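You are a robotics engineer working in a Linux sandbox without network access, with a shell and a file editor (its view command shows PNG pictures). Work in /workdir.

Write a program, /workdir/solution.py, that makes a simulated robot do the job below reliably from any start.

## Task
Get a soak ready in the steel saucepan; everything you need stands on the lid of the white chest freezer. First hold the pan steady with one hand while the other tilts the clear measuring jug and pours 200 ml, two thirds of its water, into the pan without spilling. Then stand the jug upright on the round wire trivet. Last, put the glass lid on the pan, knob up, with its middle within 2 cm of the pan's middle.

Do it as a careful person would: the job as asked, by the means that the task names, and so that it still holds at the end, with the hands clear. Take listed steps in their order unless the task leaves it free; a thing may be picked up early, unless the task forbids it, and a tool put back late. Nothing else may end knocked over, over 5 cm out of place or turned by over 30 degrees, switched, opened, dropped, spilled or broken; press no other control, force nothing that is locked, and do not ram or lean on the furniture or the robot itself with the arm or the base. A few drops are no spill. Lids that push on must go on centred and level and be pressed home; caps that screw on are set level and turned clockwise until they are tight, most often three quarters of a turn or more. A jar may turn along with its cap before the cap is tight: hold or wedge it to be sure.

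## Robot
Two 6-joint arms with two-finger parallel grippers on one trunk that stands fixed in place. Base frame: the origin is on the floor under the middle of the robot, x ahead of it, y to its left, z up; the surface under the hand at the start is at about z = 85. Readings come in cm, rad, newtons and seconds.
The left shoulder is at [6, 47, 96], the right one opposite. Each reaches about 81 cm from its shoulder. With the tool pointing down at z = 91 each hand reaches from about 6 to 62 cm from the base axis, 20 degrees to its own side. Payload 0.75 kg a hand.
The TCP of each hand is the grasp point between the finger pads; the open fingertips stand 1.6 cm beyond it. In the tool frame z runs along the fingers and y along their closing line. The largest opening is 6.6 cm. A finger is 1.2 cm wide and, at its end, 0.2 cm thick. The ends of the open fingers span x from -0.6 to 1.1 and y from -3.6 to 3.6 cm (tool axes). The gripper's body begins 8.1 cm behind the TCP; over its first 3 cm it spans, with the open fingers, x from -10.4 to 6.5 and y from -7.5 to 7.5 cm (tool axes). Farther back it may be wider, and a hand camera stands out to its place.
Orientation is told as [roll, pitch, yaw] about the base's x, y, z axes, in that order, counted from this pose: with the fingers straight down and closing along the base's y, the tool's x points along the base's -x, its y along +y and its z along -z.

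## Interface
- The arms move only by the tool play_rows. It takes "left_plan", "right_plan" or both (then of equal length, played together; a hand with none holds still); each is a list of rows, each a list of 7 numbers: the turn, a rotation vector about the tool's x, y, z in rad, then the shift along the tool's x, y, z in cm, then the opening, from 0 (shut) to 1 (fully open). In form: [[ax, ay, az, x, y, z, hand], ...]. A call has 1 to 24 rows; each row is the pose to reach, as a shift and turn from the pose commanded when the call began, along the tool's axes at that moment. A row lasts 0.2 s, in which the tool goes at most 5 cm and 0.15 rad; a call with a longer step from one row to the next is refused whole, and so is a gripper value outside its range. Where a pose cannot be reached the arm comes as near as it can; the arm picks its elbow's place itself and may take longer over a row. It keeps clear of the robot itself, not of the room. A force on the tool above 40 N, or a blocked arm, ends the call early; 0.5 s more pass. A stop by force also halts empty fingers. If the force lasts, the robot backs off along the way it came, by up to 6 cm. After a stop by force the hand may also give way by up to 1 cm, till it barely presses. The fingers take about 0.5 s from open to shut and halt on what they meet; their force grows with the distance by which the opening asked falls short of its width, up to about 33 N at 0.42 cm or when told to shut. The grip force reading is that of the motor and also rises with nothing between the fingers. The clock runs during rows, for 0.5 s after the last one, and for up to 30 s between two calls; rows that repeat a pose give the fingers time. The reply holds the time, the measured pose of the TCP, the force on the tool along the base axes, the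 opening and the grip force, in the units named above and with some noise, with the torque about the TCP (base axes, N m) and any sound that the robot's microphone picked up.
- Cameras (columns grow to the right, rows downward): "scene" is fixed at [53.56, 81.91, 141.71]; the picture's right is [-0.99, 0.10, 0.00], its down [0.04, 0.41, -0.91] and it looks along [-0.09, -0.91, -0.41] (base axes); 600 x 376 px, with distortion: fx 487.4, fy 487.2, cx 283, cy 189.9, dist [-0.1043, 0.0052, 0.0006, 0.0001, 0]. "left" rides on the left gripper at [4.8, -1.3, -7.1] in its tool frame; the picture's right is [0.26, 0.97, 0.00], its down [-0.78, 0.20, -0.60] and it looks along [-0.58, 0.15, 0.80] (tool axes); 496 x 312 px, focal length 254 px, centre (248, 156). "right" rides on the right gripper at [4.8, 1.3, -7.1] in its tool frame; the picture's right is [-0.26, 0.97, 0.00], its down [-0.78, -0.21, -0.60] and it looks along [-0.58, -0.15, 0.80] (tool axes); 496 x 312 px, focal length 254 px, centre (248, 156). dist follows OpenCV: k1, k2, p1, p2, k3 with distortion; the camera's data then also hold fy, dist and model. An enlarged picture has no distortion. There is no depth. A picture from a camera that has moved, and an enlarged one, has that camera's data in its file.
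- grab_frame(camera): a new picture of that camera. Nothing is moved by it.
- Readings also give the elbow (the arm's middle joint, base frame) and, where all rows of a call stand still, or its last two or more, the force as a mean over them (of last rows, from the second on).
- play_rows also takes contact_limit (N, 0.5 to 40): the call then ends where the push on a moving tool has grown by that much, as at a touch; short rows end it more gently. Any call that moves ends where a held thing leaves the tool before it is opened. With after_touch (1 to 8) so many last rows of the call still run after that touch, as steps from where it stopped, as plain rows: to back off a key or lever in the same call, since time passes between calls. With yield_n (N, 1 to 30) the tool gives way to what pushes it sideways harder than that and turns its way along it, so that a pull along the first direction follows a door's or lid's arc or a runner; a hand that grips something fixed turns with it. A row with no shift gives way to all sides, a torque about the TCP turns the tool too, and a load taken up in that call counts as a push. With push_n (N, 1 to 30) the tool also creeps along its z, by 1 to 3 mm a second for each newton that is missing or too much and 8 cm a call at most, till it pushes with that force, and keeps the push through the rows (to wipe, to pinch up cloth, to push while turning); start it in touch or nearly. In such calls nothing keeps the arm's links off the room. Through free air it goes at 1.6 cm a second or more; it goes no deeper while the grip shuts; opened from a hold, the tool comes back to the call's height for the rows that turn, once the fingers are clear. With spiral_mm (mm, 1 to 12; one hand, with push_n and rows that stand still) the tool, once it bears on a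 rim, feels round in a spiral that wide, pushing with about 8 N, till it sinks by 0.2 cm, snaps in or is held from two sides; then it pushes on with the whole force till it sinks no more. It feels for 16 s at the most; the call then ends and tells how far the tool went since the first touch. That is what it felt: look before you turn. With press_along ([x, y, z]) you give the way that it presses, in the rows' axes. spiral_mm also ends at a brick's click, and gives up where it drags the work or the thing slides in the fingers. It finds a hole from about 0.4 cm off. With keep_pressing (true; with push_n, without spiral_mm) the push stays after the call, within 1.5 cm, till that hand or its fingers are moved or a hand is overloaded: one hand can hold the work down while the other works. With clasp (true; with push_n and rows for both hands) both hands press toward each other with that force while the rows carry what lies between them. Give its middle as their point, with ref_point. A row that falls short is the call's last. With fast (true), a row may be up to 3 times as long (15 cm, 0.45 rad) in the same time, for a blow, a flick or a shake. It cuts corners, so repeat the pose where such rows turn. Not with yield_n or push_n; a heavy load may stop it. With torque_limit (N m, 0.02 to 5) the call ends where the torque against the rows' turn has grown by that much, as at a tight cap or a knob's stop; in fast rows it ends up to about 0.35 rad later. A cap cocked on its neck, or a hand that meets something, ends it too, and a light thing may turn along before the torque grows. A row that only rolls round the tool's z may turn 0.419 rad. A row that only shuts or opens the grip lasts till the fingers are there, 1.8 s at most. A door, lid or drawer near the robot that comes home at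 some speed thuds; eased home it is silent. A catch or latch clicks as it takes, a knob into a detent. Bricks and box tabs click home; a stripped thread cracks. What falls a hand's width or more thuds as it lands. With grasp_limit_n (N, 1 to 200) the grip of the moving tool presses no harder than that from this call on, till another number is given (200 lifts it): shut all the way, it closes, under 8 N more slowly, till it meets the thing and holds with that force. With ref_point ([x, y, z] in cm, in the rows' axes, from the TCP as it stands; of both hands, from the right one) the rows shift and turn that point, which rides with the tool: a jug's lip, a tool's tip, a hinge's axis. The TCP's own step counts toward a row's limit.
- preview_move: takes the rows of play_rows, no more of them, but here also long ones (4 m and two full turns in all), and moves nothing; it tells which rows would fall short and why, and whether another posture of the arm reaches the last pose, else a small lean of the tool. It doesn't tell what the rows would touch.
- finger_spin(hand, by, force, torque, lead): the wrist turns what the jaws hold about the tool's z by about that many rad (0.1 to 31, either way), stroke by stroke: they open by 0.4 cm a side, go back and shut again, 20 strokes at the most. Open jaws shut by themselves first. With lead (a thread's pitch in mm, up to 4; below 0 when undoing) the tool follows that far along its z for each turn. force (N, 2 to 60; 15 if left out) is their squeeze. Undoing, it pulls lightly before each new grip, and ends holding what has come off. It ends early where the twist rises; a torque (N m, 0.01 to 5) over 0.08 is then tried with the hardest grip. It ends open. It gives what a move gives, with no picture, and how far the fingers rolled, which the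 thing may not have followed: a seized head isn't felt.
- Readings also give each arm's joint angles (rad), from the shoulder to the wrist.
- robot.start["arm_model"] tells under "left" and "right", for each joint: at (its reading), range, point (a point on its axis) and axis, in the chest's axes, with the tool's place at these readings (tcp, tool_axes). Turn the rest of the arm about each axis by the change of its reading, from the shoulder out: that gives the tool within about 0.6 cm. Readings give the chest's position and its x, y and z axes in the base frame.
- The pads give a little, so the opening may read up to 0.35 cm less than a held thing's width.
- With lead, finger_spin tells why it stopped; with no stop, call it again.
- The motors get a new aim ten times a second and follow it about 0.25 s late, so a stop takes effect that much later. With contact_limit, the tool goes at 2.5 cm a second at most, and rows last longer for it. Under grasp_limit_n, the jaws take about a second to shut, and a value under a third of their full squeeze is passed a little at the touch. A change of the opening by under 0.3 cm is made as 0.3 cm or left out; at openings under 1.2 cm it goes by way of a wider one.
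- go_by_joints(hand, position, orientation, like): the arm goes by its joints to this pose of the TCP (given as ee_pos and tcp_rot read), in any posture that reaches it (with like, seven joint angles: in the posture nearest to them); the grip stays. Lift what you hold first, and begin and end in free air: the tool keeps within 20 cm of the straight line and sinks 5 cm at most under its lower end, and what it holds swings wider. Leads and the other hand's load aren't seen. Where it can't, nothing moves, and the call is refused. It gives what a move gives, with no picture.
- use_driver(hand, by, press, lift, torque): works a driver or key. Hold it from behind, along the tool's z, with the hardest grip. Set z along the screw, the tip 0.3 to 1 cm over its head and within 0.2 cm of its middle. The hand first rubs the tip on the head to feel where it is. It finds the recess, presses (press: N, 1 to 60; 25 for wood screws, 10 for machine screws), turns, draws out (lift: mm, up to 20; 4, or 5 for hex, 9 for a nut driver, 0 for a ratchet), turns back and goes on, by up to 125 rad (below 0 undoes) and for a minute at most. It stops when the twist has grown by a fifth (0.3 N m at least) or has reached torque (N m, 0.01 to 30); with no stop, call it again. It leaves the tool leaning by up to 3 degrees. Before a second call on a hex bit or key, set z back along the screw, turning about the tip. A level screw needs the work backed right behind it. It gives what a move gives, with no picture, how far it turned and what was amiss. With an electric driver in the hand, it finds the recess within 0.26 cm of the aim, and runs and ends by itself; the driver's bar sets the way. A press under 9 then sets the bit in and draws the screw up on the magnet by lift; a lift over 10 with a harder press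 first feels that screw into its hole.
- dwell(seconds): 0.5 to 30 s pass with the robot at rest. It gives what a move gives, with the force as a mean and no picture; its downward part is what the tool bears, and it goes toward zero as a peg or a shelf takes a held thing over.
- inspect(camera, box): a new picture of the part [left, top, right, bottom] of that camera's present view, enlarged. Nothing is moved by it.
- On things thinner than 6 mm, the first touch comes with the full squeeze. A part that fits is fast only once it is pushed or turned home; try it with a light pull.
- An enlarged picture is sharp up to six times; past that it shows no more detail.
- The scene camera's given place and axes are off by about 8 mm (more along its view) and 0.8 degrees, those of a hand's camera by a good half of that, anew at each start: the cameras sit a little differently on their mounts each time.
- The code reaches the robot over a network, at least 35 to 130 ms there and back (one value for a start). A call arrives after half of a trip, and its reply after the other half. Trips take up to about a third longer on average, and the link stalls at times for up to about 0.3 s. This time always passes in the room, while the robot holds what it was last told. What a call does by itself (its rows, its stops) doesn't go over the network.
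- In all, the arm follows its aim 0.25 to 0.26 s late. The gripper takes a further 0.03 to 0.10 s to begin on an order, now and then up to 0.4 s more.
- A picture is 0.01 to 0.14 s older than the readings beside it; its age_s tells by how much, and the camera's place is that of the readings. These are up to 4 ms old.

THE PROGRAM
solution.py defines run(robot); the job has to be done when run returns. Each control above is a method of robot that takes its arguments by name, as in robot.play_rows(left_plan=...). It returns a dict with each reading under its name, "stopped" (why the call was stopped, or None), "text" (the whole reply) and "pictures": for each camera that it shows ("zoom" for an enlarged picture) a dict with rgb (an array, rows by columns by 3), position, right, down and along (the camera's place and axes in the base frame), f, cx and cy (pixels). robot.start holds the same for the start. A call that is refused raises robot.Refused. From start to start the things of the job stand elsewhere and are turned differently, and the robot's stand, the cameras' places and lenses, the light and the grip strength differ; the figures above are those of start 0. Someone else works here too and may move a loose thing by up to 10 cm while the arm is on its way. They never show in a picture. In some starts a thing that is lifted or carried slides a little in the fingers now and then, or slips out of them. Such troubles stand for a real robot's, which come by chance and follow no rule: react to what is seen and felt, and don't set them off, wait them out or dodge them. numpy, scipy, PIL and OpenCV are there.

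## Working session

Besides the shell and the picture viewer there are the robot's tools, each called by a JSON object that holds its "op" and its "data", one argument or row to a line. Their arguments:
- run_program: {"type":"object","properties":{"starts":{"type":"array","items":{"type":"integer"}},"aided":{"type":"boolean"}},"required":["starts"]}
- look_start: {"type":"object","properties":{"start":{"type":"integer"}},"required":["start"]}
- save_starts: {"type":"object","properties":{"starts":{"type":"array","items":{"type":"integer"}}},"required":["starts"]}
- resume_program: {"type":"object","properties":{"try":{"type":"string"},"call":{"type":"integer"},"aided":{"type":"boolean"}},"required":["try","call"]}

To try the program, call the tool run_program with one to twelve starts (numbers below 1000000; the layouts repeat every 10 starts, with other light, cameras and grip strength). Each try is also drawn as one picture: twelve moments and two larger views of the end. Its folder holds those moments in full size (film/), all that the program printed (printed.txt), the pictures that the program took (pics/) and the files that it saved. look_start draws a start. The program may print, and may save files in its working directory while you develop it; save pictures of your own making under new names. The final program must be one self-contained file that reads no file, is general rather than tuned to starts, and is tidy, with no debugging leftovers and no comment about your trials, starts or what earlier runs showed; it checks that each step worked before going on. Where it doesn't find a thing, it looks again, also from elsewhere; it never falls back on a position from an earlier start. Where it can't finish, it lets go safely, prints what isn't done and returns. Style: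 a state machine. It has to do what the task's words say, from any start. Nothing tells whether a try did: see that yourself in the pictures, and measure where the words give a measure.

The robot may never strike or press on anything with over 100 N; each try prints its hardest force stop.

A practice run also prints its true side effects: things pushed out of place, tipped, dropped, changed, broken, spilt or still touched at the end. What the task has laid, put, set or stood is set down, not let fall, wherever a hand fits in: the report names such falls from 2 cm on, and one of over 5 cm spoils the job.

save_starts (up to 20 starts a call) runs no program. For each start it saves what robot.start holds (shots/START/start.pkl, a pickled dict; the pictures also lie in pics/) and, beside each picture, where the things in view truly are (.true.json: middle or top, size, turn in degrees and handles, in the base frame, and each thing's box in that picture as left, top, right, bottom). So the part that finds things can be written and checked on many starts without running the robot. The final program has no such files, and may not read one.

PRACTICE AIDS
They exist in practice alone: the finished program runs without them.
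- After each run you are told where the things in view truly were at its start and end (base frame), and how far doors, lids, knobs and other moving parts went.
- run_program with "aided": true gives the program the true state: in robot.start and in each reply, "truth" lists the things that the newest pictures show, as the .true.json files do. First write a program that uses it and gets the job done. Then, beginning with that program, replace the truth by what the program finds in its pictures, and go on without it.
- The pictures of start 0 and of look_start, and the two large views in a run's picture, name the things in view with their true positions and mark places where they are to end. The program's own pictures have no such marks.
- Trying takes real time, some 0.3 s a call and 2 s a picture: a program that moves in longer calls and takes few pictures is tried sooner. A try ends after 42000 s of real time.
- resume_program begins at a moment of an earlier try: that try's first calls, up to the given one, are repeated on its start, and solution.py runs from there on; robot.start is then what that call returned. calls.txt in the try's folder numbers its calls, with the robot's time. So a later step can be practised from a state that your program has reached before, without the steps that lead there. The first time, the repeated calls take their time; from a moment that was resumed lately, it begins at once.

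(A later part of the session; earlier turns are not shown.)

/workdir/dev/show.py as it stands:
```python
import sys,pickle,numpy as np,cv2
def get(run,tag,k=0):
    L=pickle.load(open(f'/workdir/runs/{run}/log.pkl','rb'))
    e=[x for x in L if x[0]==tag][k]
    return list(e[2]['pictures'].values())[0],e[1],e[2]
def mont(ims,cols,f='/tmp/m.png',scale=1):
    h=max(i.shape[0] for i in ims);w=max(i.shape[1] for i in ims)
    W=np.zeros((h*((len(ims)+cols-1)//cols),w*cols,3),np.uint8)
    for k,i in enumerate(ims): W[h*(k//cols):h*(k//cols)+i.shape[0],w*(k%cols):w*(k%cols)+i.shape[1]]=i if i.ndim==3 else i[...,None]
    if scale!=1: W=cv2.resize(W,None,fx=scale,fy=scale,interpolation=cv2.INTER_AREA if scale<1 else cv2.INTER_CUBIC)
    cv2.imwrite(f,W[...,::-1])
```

```bash
cd /workdir; ls -la . src dev runs; cat src/10_head.py src/20_shapes.py
```

```text
.:
total 44
drwxr-xr-x  8 agent agent 4096 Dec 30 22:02 .
drwxr-xr-x 22 root  root  4096 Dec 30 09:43 ..
drwxr-xr-x  2 agent agent 4096 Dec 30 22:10 dev
drwxr-xr-x  2 agent agent 4096 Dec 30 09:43 pics
drwxr-xr-x 18 agent agent 4096 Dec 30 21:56 runs
drwxr-xr-x 22 agent agent 4096 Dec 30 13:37 shots
-rw-r--r--  1 agent agent 9667 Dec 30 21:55 solution.py
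drwxr-xr-x  2 agent agent 4096 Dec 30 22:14 src
drwxr-xr-x  3 agent agent 4096 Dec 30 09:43 start0

dev:
total 52
drwxr-xr-x 2 agent agent 4096 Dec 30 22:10 .
drwxr-xr-x 8 agent agent 4096 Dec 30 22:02 ..
-rw-r--r-- 1 agent agent 2179 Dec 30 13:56 base.py
-rw-r--r-- 1 agent agent 1015 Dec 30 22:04 calib.py
-rw-r--r-- 1 agent agent  854 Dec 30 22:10 camfix.pkl
-rw-r--r-- 1 agent agent 4352 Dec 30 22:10 joint.py
-rw-r--r-- 1 agent agent 1410 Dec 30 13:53 kin.py
-rw-r--r-- 1 agent agent  315 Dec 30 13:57 mont.py
-rw-r--r-- 1 agent agent 2517 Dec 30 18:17 mot.py
-rw-r--r-- 1 agent agent  962 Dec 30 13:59 rect.py
-rw-r--r-- 1 agent agent  665 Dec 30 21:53 show.py
-rw-r--r-- 1 agent agent 3227 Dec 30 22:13 vt.py

runs:
total 72
drwxr-xr-x 18 agent agent 4096 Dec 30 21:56 .
drwxr-xr-x  8 agent agent 4096 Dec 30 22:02 ..
drwxr-xr-x  4 agent agent 4096 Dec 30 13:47 002_start9
drwxr-xr-x  4 agent agent 4096 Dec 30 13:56 003_start9
drwxr-xr-x  4 agent agent 4096 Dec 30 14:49 004_start1
drwxr-xr-x  4 agent agent 4096 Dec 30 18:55 005_start0
drwxr-xr-x  4 agent agent 4096 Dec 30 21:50 006_start0
drwxr-xr-x  4 agent agent 4096 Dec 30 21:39 006_start1
drwxr-xr-x  4 agent agent 4096 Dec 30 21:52 006_start2
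drwxr-xr-x  4 agent agent 4096 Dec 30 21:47 006_start4
drwxr-xr-x  4 agent agent 4096 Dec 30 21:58 007_start12
drwxr-xr-x  4 agent agent 4096 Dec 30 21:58 007_start16
drwxr-xr-x  4 agent agent 4096 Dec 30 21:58 007_start17
drwxr-xr-x  4 agent agent 4096 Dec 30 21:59 007_start18
drwxr-xr-x  4 agent agent 4096 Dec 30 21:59 007_start3
drwxr-xr-x  4 agent agent 4096 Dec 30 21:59 007_start5
drwxr-xr-x  4 agent agent 4096 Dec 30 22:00 007_start8
drwxr-xr-x  4 agent agent 4096 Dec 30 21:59 007_start9

src:
total 36
drwxr-xr-x 2 agent agent  4096 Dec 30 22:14 .
drwxr-xr-x 8 agent agent  4096 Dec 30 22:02 ..
-rw-r--r-- 1 agent agent  1557 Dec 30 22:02 10_head.py
-rw-r--r-- 1 agent agent  6732 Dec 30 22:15 20_shapes.py
-rw-r--r-- 1 agent agent  3359 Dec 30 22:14 25_kinematics.py
-rw-r--r-- 1 agent agent 12276 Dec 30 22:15 30_vision.py
import math
from collections import namedtuple

import cv2
import numpy as np
from scipy.spatial.transform import Rotation

DEG = math.pi / 180
UP = np.array([0.0, 0.0, 1.0])
TABLE = 85.0


# ---------------------------------------------------------------- geometry

Pose = namedtuple("Pose", "p R")


def turn(vector):
    return Rotation.from_rotvec(vector).as_matrix()


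def turn_of(R):
    return Rotation.from_matrix(R).as_rotvec()


def rot_y(angle):
    return turn([0, angle, 0])


def rot_z(angle):
    return turn([0, 0, angle])


def toward(heading):
    return np.array([math.cos(heading), math.sin(heading), 0.0])


def heading_of(vector):
    return math.atan2(vector[1], vector[0])


def wrap(angle):
    return (angle + math.pi) % (2 * math.pi) - math.pi


def unit(v):
    return v / (np.linalg.norm(v, axis=-1, keepdims=True) + 1e-12)


def apart(a, b):
    """Horizontal distance."""
    return math.hypot(a[0] - b[0], a[1] - b[1])


def compose(a, b):
    return Pose(a.p + a.R @ b.p, a.R @ b.R)


def relative(a, b):
    """Pose b in the frame of pose a."""
    return Pose(a.R.T @ (b.p - a.p), a.R.T @ b.R)


def shifted(pose, by):
    return Pose(pose.p + by, pose.R)


def standing(place, heading=0.0, z=TABLE):
    return Pose(np.array([place[0], place[1], z]), rot_z(heading))


def levelling(R):
    """The smallest turn that sets the z axis of R upright."""
    axis = np.cross(R[:, 2], UP)
    return turn(unit(axis) * math.atan2(np.linalg.norm(axis), R[2, 2]))


def tilt_of(R):
    return math.acos(np.clip(R[2, 2], -1, 1))


# ---------------------------------------------------------------- the things' outlines
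# Each thing has its origin under the middle of its round body. The jug's x axis runs to
# its spout and the pan's to its handle. An outline is a list of strokes as seen from `eye`.

EDGE, DARK, WATER = range(3)            # any edge; dark inside; water inside
Stroke = namedtuple("Stroke", "points kind weight")

JUG_HEIGHT, JUG_FLOOR, JUG_BAR = 14.45, 0.35, 9.55
LIP = np.array([7.1, 0.0, JUG_HEIGHT])
FULL_LEVEL = 4.2
PAN_RIM, PAN_HEIGHT = 8.86, 9.25
LID_RIM, KNOB_HEIGHT, LID_SEAT = 9.0, 5.12, 8.6
TRIVET_RIM, TRIVET_HEIGHT = 11.5, 1.5


def circle(radius, z, angles):
    return np.stack([radius * np.cos(angles), radius * np.sin(angles), z + 0 * angles], -1)


def around(count):
    return np.linspace(0, 2 * math.pi, count + 1)


def drum(radius, low, high):
    return np.concatenate([circle(radius, z, around(16)) for z in (low, high)])


def near_side(eye, radius, count):
    """Angles of the part of an upright round wall that faces the eye."""
    half = math.acos(min(1.0, radius / max(math.hypot(eye[0], eye[1]), 1e-6)))
    return heading_of(eye) + np.linspace(-half, half, count + 1)


def flanks(eye, low, high, count, kind=EDGE):
    """The two side lines of a cone between (radius, z) low and high."""
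    slope = (high[0] - low[0]) / (high[1] - low[1])
    cosine = (low[0] + slope * (eye[2] - low[1])) / max(math.hypot(eye[0], eye[1]), 1e-6)
    if abs(cosine) > 0.95:
        return []
    radius, z = np.linspace(low, high, count + 1).T
    return [Stroke(circle(radius, z, heading_of(eye) + side * math.acos(cosine) + 0 * z)[::side], kind, 1.0)
            for side in (1, -1)]


def bar_sides(eye, middle, wide, thick):
    """The two side lines of a bar of oval section that lies in the plane y = 0."""
    along = unit(np.gradient(middle, axis=0))
    across, face = np.array([0.0, 1.0, 0.0]), np.cross(along, [0.0, 1.0, 0.0])
    out = unit(np.cross(along, middle - eye))
    a, b = wide * out[:, 1], thick * np.sum(out * face, -1)
    offset = ((wide * a)[:, None] * across + (thick * b)[:, None] * face) / np.hypot(a, b)[:, None]
    return [Stroke(middle + side * offset, EDGE, 1.0) for side in (1, -1)]


def jug_radius(z):
    return 4.98 + 0.0705 * z


def water_radius(level):
    return jug_radius(level) - 0.18


def volume_at(level):
    low, high = water_radius(JUG_FLOOR), water_radius(level)
    return math.pi * (level - JUG_FLOOR) * (low * low + low * high + high * high) / 3


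def jug_body(eye):
    front = near_side(eye, 5.0, 20) if eye[2] > 0 else around(40)
    return (flanks(eye, (jug_radius(0.5), 0.5), (jug_radius(12.8), 12.8), 20)
            + [Stroke(circle(4.87, 0.05, front), EDGE, 0.4), Stroke(circle(4.9, JUG_FLOOR, front), EDGE, 0.7)])


def jug_water(eye, level):
    if level is None or eye[2] < level + 2:
        return []
    surface = circle(water_radius(level), level, around(36))
    return [Stroke(surface, WATER, 1.0), Stroke(surface, EDGE, 0.5)]


def round_jug(eye):
    """What is the same from all sides of the standing jug."""
    return jug_body(eye) + jug_water(eye, FULL_LEVEL) + [Stroke(circle(5.94, JUG_HEIGHT, around(40)), EDGE, 0.7)]


def jug_handle(eye):
    arc = np.linspace(0, math.pi / 2, 6)
    x = np.r_[np.linspace(6.0, 7.8, 4)[:-1], 7.8 + 1.8 * np.sin(arc), np.linspace(9.6, 9.35, 13)[1:]]
    z = np.r_[[13.23] * 3, 11.43 + 1.8 * np.cos(arc), np.linspace(11.43, 3.6, 13)[1:]]
    return bar_sides(eye, np.stack([-x, 0 * x, z], -1), 1.16, 0.54)


def jug(eye, level=None):
    angles = around(64) - math.pi
    spout = 1.1 * np.sin(np.clip(1 - np.abs(angles) / 0.52, 0, 1) * math.pi / 2) ** 2
    marks = [Stroke(circle(jug_radius(z), z, np.linspace(1.17, 1.48 - 0.14 * (i % 2), 4 - i % 2)), EDGE, 0.7)
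             for i, z in enumerate([6.63, 8.07, 9.44, 10.8, 12.06])]
    rim = Stroke(circle(5.94 + spout, JUG_HEIGHT, angles), EDGE, 1.0)
    return jug_body(eye) + [rim] + jug_handle(eye) + marks + jug_water(eye, level)


def full_jug(eye):
    return jug(eye, FULL_LEVEL)


def round_pan(eye):
    front = heading_of(eye)
    return [Stroke(circle(PAN_RIM, PAN_HEIGHT, front + np.linspace(1.1, 5.18, 37)), EDGE, 1.0),
            Stroke(circle(8.73, 9.15, front + np.linspace(-1.1, 1.1, 21)), EDGE, 1.0),
            Stroke(circle(8.39, 8.6, front + np.linspace(1.7, 4.58, 22)), DARK, 0.7),
            Stroke(circle(8.31, 0.0, near_side(eye, 8.31, 20)), EDGE, 0.7)] + flanks(eye, (8.49, 1.2), (8.49, 8.0), 8)


def pan(eye):
    knots = [10.0, 11.5, 13.5, 16.0, 19.0, 22.0, 24.5]
    x = np.linspace(knots[0], knots[-1], 21)
    z = np.interp(x, knots, [7.45, 7.98, 8.25, 8.1, 8.17, 8.56, 9.0])
    wide = np.interp(x, knots, [0.95, 0.82, 0.87, 1.0, 1.13, 1.26, 1.24])
    return round_pan(eye) + bar_sides(eye, np.stack([x, 0 * x, z], -1), wide, 0.6 * wide)


def lid(eye):
    sight = unit(eye - KNOB_HEIGHT * UP)
    side = unit(np.cross(UP, sight))
    angles = around(36)[:, None]
    squash = math.sqrt(max(abs(sight[2]), 0.05))
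    out = unit(np.cos(angles) * squash * side + np.sin(angles) * np.cross(sight, side))
    knob = KNOB_HEIGHT * UP + 1.4 * unit(out * [1, 1, 0]) + 0.65 * out
    stem = flanks(eye, (1.17, 3.05), (0.94, 3.75), 3, DARK) if sight[2] < 0.5 else []
    return stem + [Stroke(knob, DARK, 1.0), Stroke(circle(LID_RIM, 0.98, around(48)), EDGE, 1.0),
                   Stroke(circle(8.2, 1.27, around(40)), EDGE, 0.6)]


def round_trivet(eye):
    return [Stroke(circle(TRIVET_RIM, 1.27, around(80)), EDGE, 1.0)]


def trivet(eye):
    ends = [(math.sqrt(TRIVET_RIM ** 2 - y ** 2) - 0.7, y) for y in np.arange(-9.0, 9.1, 3.0)]
    return round_trivet(eye) + [Stroke(np.linspace([-x, y, 1.37], [x, y, 1.37], 9), EDGE, 1.0) for x, y in ends]


def finger_edges(gap, back):
    """The inner and the outer edge of the finger on the +y side, `back` cm from its tip."""
    back = np.asarray(back, float)[:, None]
    return ([0.0, gap / 2, 1.56] + back * [-0.335, 0.086, -1],
            [0.94, gap / 2 + 0.29, 1.56] + back * [0.214, 0.403, -1])


def fingers(gap):
    """The fingers as their own camera sees them, in the tool's frame."""
    inner, outer = finger_edges(gap, np.linspace(0, 4.2, 15))
    tip = np.linspace(outer[0] - [0, 0.29, 0], inner[0], 7)
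    return [Stroke((edge * [1, side, 1])[::side], DARK, 1.0) for edge in (outer[::-1], tip, inner) for side in (1, -1)]


def finger_bodies(gap):
    """Convex bodies that cover the fingers, in the tool's frame."""
    blade = np.concatenate(finger_edges(gap, [0, 6.5]))
    root = np.array([[x, gap / 2 + y, z] for x in (-2.0, 2.0) for y in (0.6, 3.4) for z in (-3.3, -5.5)])
    return [body * [1, side, 1] for body in (blade, root) for side in (1, -1)]
```

```bash
cd /workdir; cat src/25_kinematics.py src/30_vision.py
```

```text
# ---------------------------------------------------------------- the arms' geometry

SHOULDER = {"left": np.array([6.0, 47.0, 96.0]), "right": np.array([6.0, -47.0, 96.0])}
JOINT_SIGN = {"left": np.array([-1, 1, 1, -1, 1, -1]), "right": np.ones(6)}
JOINT_RANGE = np.array([[-3.05, 3.05], [-1.81, 1.22], [0.04, 3.1], [-3.05, 3.05], [-1.83, 2.19], [-3.05, 3.05]])
ELBOW, FOREARM, HAND = np.array([5.95, 0.0, 30.0]), 30.0, 19.97
EASY_REACH = 56.5
FINGERS_DOWN = np.diag([-1.0, 1.0, -1.0])
LENS = {"left": np.array([4.8, -1.3, -7.1]), "right": np.array([4.8, 1.3, -7.1])}


def pointing(heading, dip):
    """Tool axes with the fingers along a heading, dipping below the level, the camera underneath."""
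    return rot_z(heading) @ rot_y(math.pi / 2 + dip)


def bearing(side, place):
    return heading_of(place - SHOULDER[side])


def wrist_of(tool):
    return tool.p - HAND * tool.R[:, 2]


def stretch(side, tool):
    return np.linalg.norm(wrist_of(tool) - SHOULDER[side])


def postures(side, tool):
    """The sets of joint angles that reach a pose."""
    wrist, upper = wrist_of(tool) - SHOULDER[side], np.linalg.norm(ELBOW)
    cosine = (wrist @ wrist - upper ** 2 - FOREARM ** 2) / (2 * upper * FOREARM)
    if abs(cosine) > 1:
        return []
    waist, bend, crank = heading_of(wrist), math.acos(cosine), math.atan2(ELBOW[0], ELBOW[2])
    shoulder = (math.atan2(math.hypot(wrist[0], wrist[1]), wrist[2]) - crank
                - math.atan2(FOREARM * math.sin(bend), upper + FOREARM * cosine))
    M = (rot_z(waist) @ rot_y(shoulder + bend + crank)).T @ tool.R
    found = [JOINT_SIGN[side] * [waist, shoulder, bend + crank, math.atan2(s * M[1, 2], s * M[0, 2]),
                                 s * math.acos(np.clip(M[2, 2], -1, 1)), math.atan2(s * M[2, 1], -s * M[2, 0])]
             for s in (1, -1)]
    return [q for q in found if leeway(q) > 0]


def leeway(joints):
    """How far the joints stay from their stops, in rad."""
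    return min(np.min(joints - JOINT_RANGE[:, 0]), np.min(JOINT_RANGE[:, 1] - joints))


def follow(side, path, joints):
    """The joint angles along a path of poses, or None where the arm cannot follow it smoothly."""
    found = []
    for tool in path:
        options = postures(side, tool)
        if not options:
            return None
        joints = min(options, key=lambda q: np.abs(q - joints).sum())
        if found and np.abs(joints - found[-1]).max() > 1.2:
            return None
        found.append(joints)
    return np.array(found)


def block(x, y, z):
    return np.array([[a, b, c] for a in x for b in y for c in z], float)


def arm_bodies(side, tool, gap):
    """Convex bodies that cover the hand and the arm."""
    hand = finger_bodies(gap) + [block((-3, 3), (-7, 7), (-7.5, -11)), block((-3.5, 3.5), (-3.5, 3.5), (-6, -20)),
                                 block((3, 6.5), (-2, 2), (-6.5, -9.5)), block((-3, -13), (-2.5, 2.5), (-8, -12))]
    bodies = [tool.p + body @ tool.R.T for body in hand]
    for joints in postures(side, tool)[:1]:
        waist, shoulder = (joints * JOINT_SIGN[side])[:2]
        chain = [wrist_of(tool), SHOULDER[side] + rot_z(waist) @ rot_y(shoulder) @ ELBOW, SHOULDER[side]]
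        ball = 4.5 * np.concatenate([np.eye(3), -np.eye(3)])
        bodies += [np.concatenate([a + ball, b + ball]) for a, b in zip(chain, chain[1:])]
    return bodies


# ---------------------------------------------------------------- fitting outlines to pictures

Fit = namedtuple("Fit", "p R score seen")


class View:
    """A picture with its camera, and the edge fields that outlines are matched against."""

    def __init__(self, picture):
        self.rgb = np.asarray(picture["rgb"], np.float32)
        self.size = self.rgb.shape[1::-1]
        self.eye = np.array(picture["position"], float)
        self.axes = np.array([picture["right"], picture["down"], picture["along"]], float)
        self.focal = np.array([picture["f"], picture.get("fy") or picture["f"]], float)
        self.centre = np.array([picture["cx"], picture["cy"]], float) - 0.5
        self.dist = picture.get("dist")
        self.clear = np.zeros(self.rgb.shape[:2], np.float32)
        self.clear[2:-2, 2:-2] = 1
        self.fields = {}

    def project(self, points):
        local = (points - self.eye) @ self.axes.T
        depth = np.maximum(local[..., 2:], 0.5)
        flat = local[..., :2] / depth
        if self.dist is not None:
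            r2 = np.minimum(np.sum(flat ** 2, -1, keepdims=True), 1.0)
            flat = flat * (1 + self.dist[0] * r2 + self.dist[1] * r2 ** 2)
        return flat * self.focal + self.centre

    def scale(self, point):
        """Pixels per cm at a point."""
        return self.focal[0] / max((point - self.eye) @ self.axes[2], 3.0)

    def hide(self, points, margin):
        """Leave out the part of the picture that a convex body covers."""
        hull = cv2.convexHull(np.clip(self.project(points), -4000, 4000).astype(np.int32))
        cv2.fillConvexPoly(self.clear, hull, 0)
        cv2.polylines(self.clear, [hull], True, 0, 2 * margin + 1)
        self.fields = {}

    def hide_before(self, place, bodies):
        """Leave out those bodies that are nearer to the camera than a place."""
        for body in bodies:
            if (body.mean(0) - place) @ self.axes[2] < 0:
                self.hide(body, round(0.7 * self.scale(place)))

    def hide_arms(self):
        """Leave out what is as black as the arms."""
        bright = cv2.GaussianBlur(self.rgb.max(-1), (0, 0), 1.0)
        black = (bright < 0.36 * np.percentile(bright, 90)).astype(np.uint8)
        self.clear[cv2.dilate(cv2.morphologyEx(black, cv2.MORPH_CLOSE, np.ones((9, 9))), np.ones((7, 7))) > 0] = 0
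        self.fields = {}

    def field(self, kind, blur):
        """Edge direction and strength as a 2-vector; for EDGE the angle is doubled."""
        if (kind, blur) not in self.fields:
            if blur:
                found = cv2.GaussianBlur(self.field(kind, 0), (0, 0), blur) * math.hypot(blur, 1.0)
            else:
                found = self._edges(kind) * self.clear[..., None]
            self.fields[kind, blur] = found
        return self.fields[kind, blur]

    def _edges(self, kind):
        light = np.log(self.rgb + 25)
        if kind == WATER:
            image = cv2.GaussianBlur(light[..., 0] - light[..., 1:].mean(-1), (0, 0), 1.5)
        else:
            image = cv2.GaussianBlur(light.mean(-1), (0, 0), 0.7)
        gx, gy = cv2.Scharr(image, -1, 1, 0) / 32, cv2.Scharr(image, -1, 0, 1) / 32
        power = gx ** 2 + gy ** 2
        floor = {WATER: 0.004, DARK: 0.06}.get(kind, 0.004) ** 2 + 3 * np.median(power)
        norm = floor + cv2.GaussianBlur(power, (0, 0), 2.5)
        if kind in (WATER, DARK):
            return np.dstack([gx, gy]) * (np.sqrt(power) / norm)[..., None] * 0.3
        return np.dstack([gx ** 2 - gy ** 2, 2 * gx * gy]) / norm[..., None] * 0.3

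    @staticmethod
    def pick(image, pixels):
        shape = pixels.shape[:-1]
        flat = pixels.reshape(-1, shape[-1], 2).astype(np.float32)
        parts = [cv2.remap(image, flat[i:i + 30000], None, cv2.INTER_LINEAR) for i in range(0, len(flat), 30000)]
        return np.concatenate(parts).reshape(shape + image.shape[2:])


class Outline:
    """Short pieces of a thing's strokes, matched against a view for many poses at once."""

    def __init__(self, view, strokes, every=1):
        strokes = sorted(strokes, key=lambda s: s.kind)
        self.view = view
        self.ends = np.concatenate([np.stack([s.points[:-1], s.points[1:]]) for s in strokes], 1)[:, ::every]
        self.kind = np.concatenate([[s.kind] * (len(s.points) - 1) for s in strokes])[::every]
        self.weight = np.concatenate([[s.weight] * (len(s.points) - 1) for s in strokes])[::every]
        self.points = np.concatenate([self._bowed(s.points) for s in strokes])[::every]

    @staticmethod
    def _bowed(points):
        """The middles of a stroke's pieces, on the smooth curve through its points."""
        bend = np.zeros_like(points)
        bend[1:-1] = points[:-2] + points[2:] - 2 * points[1:-1]
        return (points[:-1] + points[1:]) / 2 - (bend[:-1] + bend[1:]) / 16

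    def place(self, p, R):
        """World points, pixels and outward image normals."""
        world = self.points @ R.transpose(0, 2, 1) + p[:, None]
        pixels = self.view.project(world)
        ahead = self.view.project(world + (self.ends[1] - self.ends[0]) @ R.transpose(0, 2, 1) * 0.05)
        return world, pixels, unit(ahead - pixels)[..., ::-1] * [-1, 1]

    def response(self, pixels, normals, blur):
        found = np.empty(pixels.shape[:-1], np.float32)
        for kind in np.unique(self.kind):
            part = self.kind == kind
            x, y = normals[..., part, 0], normals[..., part, 1]
            if kind == EDGE:
                x, y = x * x - y * y, 2 * x * y
            value = self.view.pick(self.view.field(kind, blur), pixels[..., part, :])
            found[..., part] = value[..., 0] * x + value[..., 1] * y
        return found

    def scores(self, p, R, blur):
        found = []
        for i in range(0, len(p), 2000):
            _, pixels, normals = self.place(p[i:i + 2000], R[i:i + 2000])
            found.append(np.minimum(self.response(pixels, normals, blur), 0.6) @ self.weight)
        return np.concatenate(found) / (0.6 * self.weight.sum())

    def seen(self, p, R):
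        return self.view.pick(self.view.clear, self.place(p, R)[1]) @ self.weight / self.weight.sum()

    def refine(self, p, R, guess, spread, reaches):
        """Draw each pose onto the nearest edges, held loosely to its guess."""
        view, steps = self.view, np.linspace(-2, 2, 9)
        middle = self.points.mean(0)
        for reach in reaches:
            world, pixels, normals = self.place(p, R)
            offsets = steps * reach
            found = self.response(pixels[:, None] + offsets[:, None, None] * normals[:, None], normals[:, None],
                                  1.0 if reach < 3 else 2.0)
            pull = np.maximum(found, 0) ** 3 * np.exp(-steps ** 2 / 3)[:, None]
            total = pull.sum(1)
            miss = np.sum(pull * offsets[:, None], 1) / (total + 1e-9)
            trust = self.weight * total / (total + 0.05) / (6 * reach ** 2)
            local = (world - view.eye) @ view.axes.T
            depth = np.maximum(local[..., 2:], 0.5)
            slope = np.concatenate([normals, -np.sum(normals * local[..., :2], -1, keepdims=True) / depth], -1)
            slope = slope @ view.axes * view.focal[0] / depth
            pivot = p + R @ middle
            rows = np.concatenate([slope, np.cross(world - pivot[:, None], slope)], -1)
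            weighted = (rows * trust[..., None]).transpose(0, 2, 1)
            astray = np.concatenate([pivot - guess.p - guess.R @ middle, turn_of(R @ np.swapaxes(guess.R, -1, -2))], -1)
            step = np.linalg.solve(weighted @ rows + np.diag(spread ** -2.0),
                                   1.5 * weighted @ miss[..., None] - (astray / spread ** 2)[..., None])[..., 0]
            R = turn(step[:, 3:]) @ R
            p = pivot + step[:, :3] - R @ middle
        return p, R


def spread_of(flat, height, tilt, heading):
    return np.array([flat, flat, height, tilt * DEG, tilt * DEG, heading * DEG]) + 1e-4


def eye_of(view, pose):
    return pose.R.T @ (view.eye - pose.p)


def polish(view, shape, pose, guess, spread, reaches=(2, 1.5, 1.2, 1, 1, 1)):
    outline = Outline(view, shape(eye_of(view, pose)))
    p, R = outline.refine(pose.p[None], pose.R[None], guess, spread, reaches)
    seen = float(outline.seen(p, R)[0])
    return Fit(p[0], R[0], float(outline.scores(p, R, 1.0)[0]) / max(seen, 0.25), seen)


def distinct(outline, p, R, scores, count, gap):
    """Indices of the best poses that differ in the picture by more than `gap` pixels."""
    order = np.argsort(-scores)[:40 * count]
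    pixels = outline.place(p[order], R[order])[1][:, ::4]
    chosen, free = [], np.ones(len(order), bool)
    while free.any() and len(chosen) < count:
        best = int(np.argmax(free))
        chosen.append(order[best])
        free &= np.linalg.norm(pixels - pixels[best], axis=-1).mean(1) > gap
    return np.array(chosen)


def fit_near(view, shape, guess, spread, tries=9000):
    """The pose of a thing that lies within about twice `spread` of the guess."""
    strokes = shape(eye_of(view, guess))
    coarse, fine = Outline(view, strokes, 2), Outline(view, strokes)
    middle = fine.points.mean(0)
    offsets = np.random.default_rng(0).normal(size=(tries, 6)) * spread
    offsets[0] = 0
    R = turn(offsets[:, 3:]) @ guess.R
    p = guess.p + guess.R @ middle + offsets[:, :3] - R @ middle
    blur = 5.0 if view.scale(guess.p + guess.R @ middle) * spread[0] > 14 else 3.0
    best = distinct(coarse, p, R, coarse.scores(p, R, blur), 40, blur)
    p, R = fine.refine(p[best], R[best], guess, spread, (blur, blur, blur, 3, 3, 2.5, 2, 2, 1.5, 1.5))
    astray = np.concatenate([p + R @ middle - guess.p - guess.R @ middle, turn_of(R @ guess.R.T)], -1) / spread
    best = np.argmax(fine.scores(p, R, 1.0) - 0.003 * np.sum(astray ** 2, -1))
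    return polish(view, shape, Pose(p[best], R[best]), guess, spread)


def find_round(view, shape, low, high, heights, spread, count=12):
    """Fits of a round thing that stands anywhere between two corners, the best first."""
    middle = standing((np.asarray(low) + high) / 2)
    blur = 3.0
    step = max(0.35, 1.2 * blur / view.scale(middle.p))
    x, y, z = np.meshgrid(np.arange(low[0], high[0], step), np.arange(low[1], high[1], step), heights)
    p = np.stack([x.ravel(), y.ravel(), z.ravel()], -1)
    facing = np.arctan2(view.eye[1] - p[:, 1], view.eye[0] - p[:, 0]) - heading_of(view.eye - middle.p)
    R = turn(facing[:, None] * UP)
    coarse = Outline(view, shape(eye_of(view, middle)), 2)
    fits = []
    for i in distinct(coarse, p, R, coarse.scores(p, R, blur), count, 2 * blur):
        start = Pose(p[i], R[i])
        guess = standing(p[i], facing[i], np.mean(heights))
        fits.append(polish(view, shape, start, guess, spread, (4, 4, 3, 3, 2, 2, 1.5, 1.2, 1, 1)))
    return sorted(fits, key=lambda fit: -fit.score * max(fit.seen, 0.25) ** 0.5)


def fit_turned(view, shape, body, guess, spread):
    """Fits of a thing whose round body has been found, for each likely way it is turned, the best first."""
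    lean = levelling(body.R).T
    headings = np.arange(0, 360, 4) * DEG
    scores = []
    for heading in headings:
        pose = Pose(body.p, lean @ rot_z(heading))
        scores.append(Outline(view, shape(eye_of(view, pose))).scores(pose.p[None], pose.R[None], 2.0)[0])
    scores = np.array(scores)
    peaks = np.flatnonzero((scores >= np.roll(scores, 1)) & (scores >= np.roll(scores, -1)))
    loose = np.r_[spread[:5], 10 * DEG]
    return sorted((polish(view, shape, Pose(body.p, lean @ rot_z(heading)), Pose(guess.p, rot_z(heading)), loose,
                          (3, 2.5, 2, 2, 1.5, 1.2, 1, 1))
                   for heading in headings[peaks[np.argsort(-scores[peaks])[:5]]]), key=lambda fit: -fit.score)


def water_level(view, pose):
    """The height of the water on the axis of a jug that is about upright, and how clearly it shows."""
    levels = np.arange(0.6, 6.0, 0.02)
    scores = []
    for level in levels:
        outline = Outline(view, jug_water(UP * 100, level))
        p, R = (pose.p + level * (pose.R[:, 2] - UP))[None], np.eye(3)[None]
        scores.append(outline.scores(p, R, 1.5)[0] / max(outline.seen(p, R)[0], 0.5))
    best = int(np.argmax(scores))
    return levels[best], scores[best]
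```

```bash
cd /workdir; cat dev/vt.py; cat dev/mot.py
```

```text
import sys,glob,pickle,time,os
sys.path.insert(0,'/workdir/dev')
for f in sorted(glob.glob('/workdir/src/[1-4]*.py')): exec(compile(open(f).read(),f,'exec'))
from show import mont
np.set_printoptions(precision=2,suppress=True,linewidth=170)
def draw(view,shape,pose,s=1,im=None):
    if im is None:
        im=np.clip(view.rgb*1.15,0,255).astype(np.uint8);im[view.clear==0,2]=120
        im=cv2.resize(im,None,fx=s,fy=s,interpolation=cv2.INTER_CUBIC)
    o=Outline(view,shape(eye_of(view,pose)));_,px,n=o.place(pose.p[None],pose.R[None]);r=o.response(px,n,1.0)[0]
    for u,v in zip(px[0],r):
        if abs(u).max()<3000: cv2.circle(im,tuple(np.round((u+.5)*s*8-4).astype(int)),8,(0,255,0) if v>.25 else (255,0,255),-1,cv2.LINE_AA,3)
    return im
def entries(tag,runs='007*'):
    for f in sorted(glob.glob(f'/workdir/runs/{runs}/log.pkl')):
        for e in pickle.load(open(f,'rb')):
            if e[0]==tag: yield f.split('/')[-2],list(e[2]['pictures'].values())[0],e[2],(e[3] if len(e)>3 else {o['name']:o for o in e[2]['truth']})
def truth(T,n):
    if n=='jug':
        o=T['measuring jug'];c=np.array(o['centre']);psi=(o['yaw']+180)*DEG;R=rot_z(psi)@rot_y(o['tilt']*DEG if o['tilt']>20 else 0)
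        return Pose(c-R@[-1.35,0,7.25],R)
    if n=='pan': o=T['saucepan'];y=o['yaw']*DEG;return standing(np.array(o['centre'])-8.3*toward(y),y)
    if n=='lid': o=T['saucepan lid'];return standing(o['centre'],0,o['centre'][2]-2.9)
    o=T['wire trivet'];return standing(o.get('top',o.get('centre')),0)
TRY=0
def err(f,t): return np.r_[f.p-t.p,turn_of(f.R@t.R.T)/DEG]
import base
def hand_entries(tag,runs='007*'):
    for f in sorted(glob.glob(f'/workdir/runs/{runs}/log.pkl')):
        for e in pickle.load(open(f,'rb')):
            if e[0]==tag:
                h,pic=list(e[2]['pictures'].items())[0];r=e[1]
                yield f.split('/')[-2],pic,h,Pose(np.array(r[h+'_ee_pos']),base.rpy(r[h+'_tcp_rot'])),r[h+'_finger_gap'],(e[3] if len(e)>3 else {o['name']:o for o in e[2]['truth']})
def start_of(s): return pickle.load(open(f'/workdir/shots/{s}/start.pkl','rb'))
_off={}
def cam_offset(s,h):
    if (s,h) not in _off:
        S=start_of(s);v=View(S['pictures'][h]);tcp=Pose(np.array(S[h+'_ee_pos']),base.rpy(S[h+'_tcp_rot']))
        f=fit_near(v,lambda e:fingers(6.6),tcp,spread_of(.4,.4,.2,.2),1500);_off[s,h]=relative(tcp,f).p
    return _off[s,h]
def hviews(tag,runs='007*'):
    for run,pic,h,tcp,g,T in hand_entries(tag,runs):
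        v=View(pic);v.eye=v.eye-tcp.R@cam_offset(int(run.split('start')[1]),h)
        for b in finger_bodies(g): v.hide(tcp.p+b@tcp.R.T,4)
        yield run,v,tcp,T
import json
def start_truth(s):
    T={}
    for f in glob.glob(f'/workdir/shots/{s}/pics/*.true.json'): T.update({o['name']:o for o in json.load(open(f))['things']})
    return T
def start_view(s,h):
    S=start_of(s);v=View(S['pictures'][h]);tcp=Pose(np.array(S[h+'_ee_pos']),base.rpy(S[h+'_tcp_rot']))
    v.eye=v.eye-tcp.R@cam_offset(s,h)
    for b in finger_bodies(6.6): v.hide(tcp.p+b@tcp.R.T,4)
    return v
RS={'jug':round_jug,'pan':round_pan,'lid':lid,'trivet':round_trivet};FS={'jug':full_jug,'pan':pan,'lid':lid,'trivet':trivet}
def dh(f,t): return wrap(heading_of(f.R[:,0])-heading_of(t.R[:,0]))/DEG
class Hand:
    def __init__(s,robot,side):
        s.robot=robot;s.side=side;s.take(robot.start);s.ap,s.aR=s.p.copy(),s.R.copy();s.grip=min(1,s.gap/6.6) if s.gap>2.5 else 0
    def take(s,r):
        s.r=r;s.p=np.array(r[s.side+'_ee_pos']);s.R=rpy(r[s.side+'_tcp_rot']);s.gap=r[s.side+'_finger_gap']
        s.q=np.array(r[s.side+'_joint angles'])[[0,1,3,4,5,6]];s.F=np.array(r[s.side+'_ft_force'])
    def play(s,poses,grip=None,**kw):
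        if grip is not None: s.grip=grip
        for i in range(0,len(poses),24):
            ch=poses[i:i+24]
            rows=[[*map(float,vr(s.aR.T@R)),*map(float,s.aR.T@(p-s.ap)),float(s.grip)] for p,R in ch]
            r=s.robot.play_rows(**{s.side+'_plan':rows},**kw);s.take(r)
            if r['stopped']:
                print('STOP',r['stopped']);s.ap,s.aR=s.p.copy(),s.R.copy();return False
            s.ap,s.aR=ch[-1][0].copy(),ch[-1][1].copy()
        return True
    def line(s,p,R,v=2.0,w=.1,hold=0,**kw):
        d=vr(s.aR.T@R);n=int(max(1,np.ceil(np.linalg.norm(p-s.ap)/v),np.ceil(np.linalg.norm(d)/w)))
        return s.play([(s.ap+(p-s.ap)*t,s.aR@rv(d*t)) for t in list(np.arange(1,n+1)/n)+[1]*hold],**kw)
    def goto(s,p,R,tol=.15,n=4,**kw):
        p=np.array(p,float)
        for k in range(n):
            if k and np.linalg.norm(p-s.p)<tol and np.linalg.norm(vr(R@s.R.T))<tol*4*D: break
            if not s.line(s.ap+p-s.p,R@s.R.T@s.aR,**kw): return False
        return True
    def jump(s,p,R,like=None):
        p=np.array(p,float);q=min(ik(s.side,p,R),key=lambda q:np.abs(q-(s.q if like is None else like)).sum())
        s.take(s.robot.go_by_joints(hand=s.side,position=p.tolist(),orientation=to_rpy(R).tolist(),like=q7(q)));s.ap,s.aR=p,R
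    def fingers(s,g,n=4,**kw): return s.play([(s.ap,s.aR)]*n,grip=g,**kw)
def zoom(robot,P,h):
    c=robot.start['pictures'].get('scene') or SCENE[0]
    u=project(c,P);s=h*c['f']/np.linalg.norm(P-c['position'])
    return robot.inspect(camera='scene',box=[int(max(0,u[0]-1.6*s)),int(max(0,u[1]-s)),int(min(600,u[0]+1.6*s)),int(min(376,u[1]+s))])
def tr(r,n): return [o for o in r['truth'] if o['name']==n][0]
def dirv(a): return np.array([np.cos(a),np.sin(a),0])
def true_jug(o):
    c=np.array(o['centre']);h=np.array(o['handles'][0])-c;t=o['tilt']*D
    # handle point is (-8.05,0,0.75) from the box middle, in the jug frame
    psi=np.arctan2(-h[1],-h[0]);e=np.arctan2(h[2],np.hypot(h[0],h[1]))-np.arctan2(.75,8.05)
    if t>50*D: psi=(o['yaw']+180)*D;e=t
    R=Rz(psi)@Ry(e);return c-R@[-1.35,0,7.25],R
```

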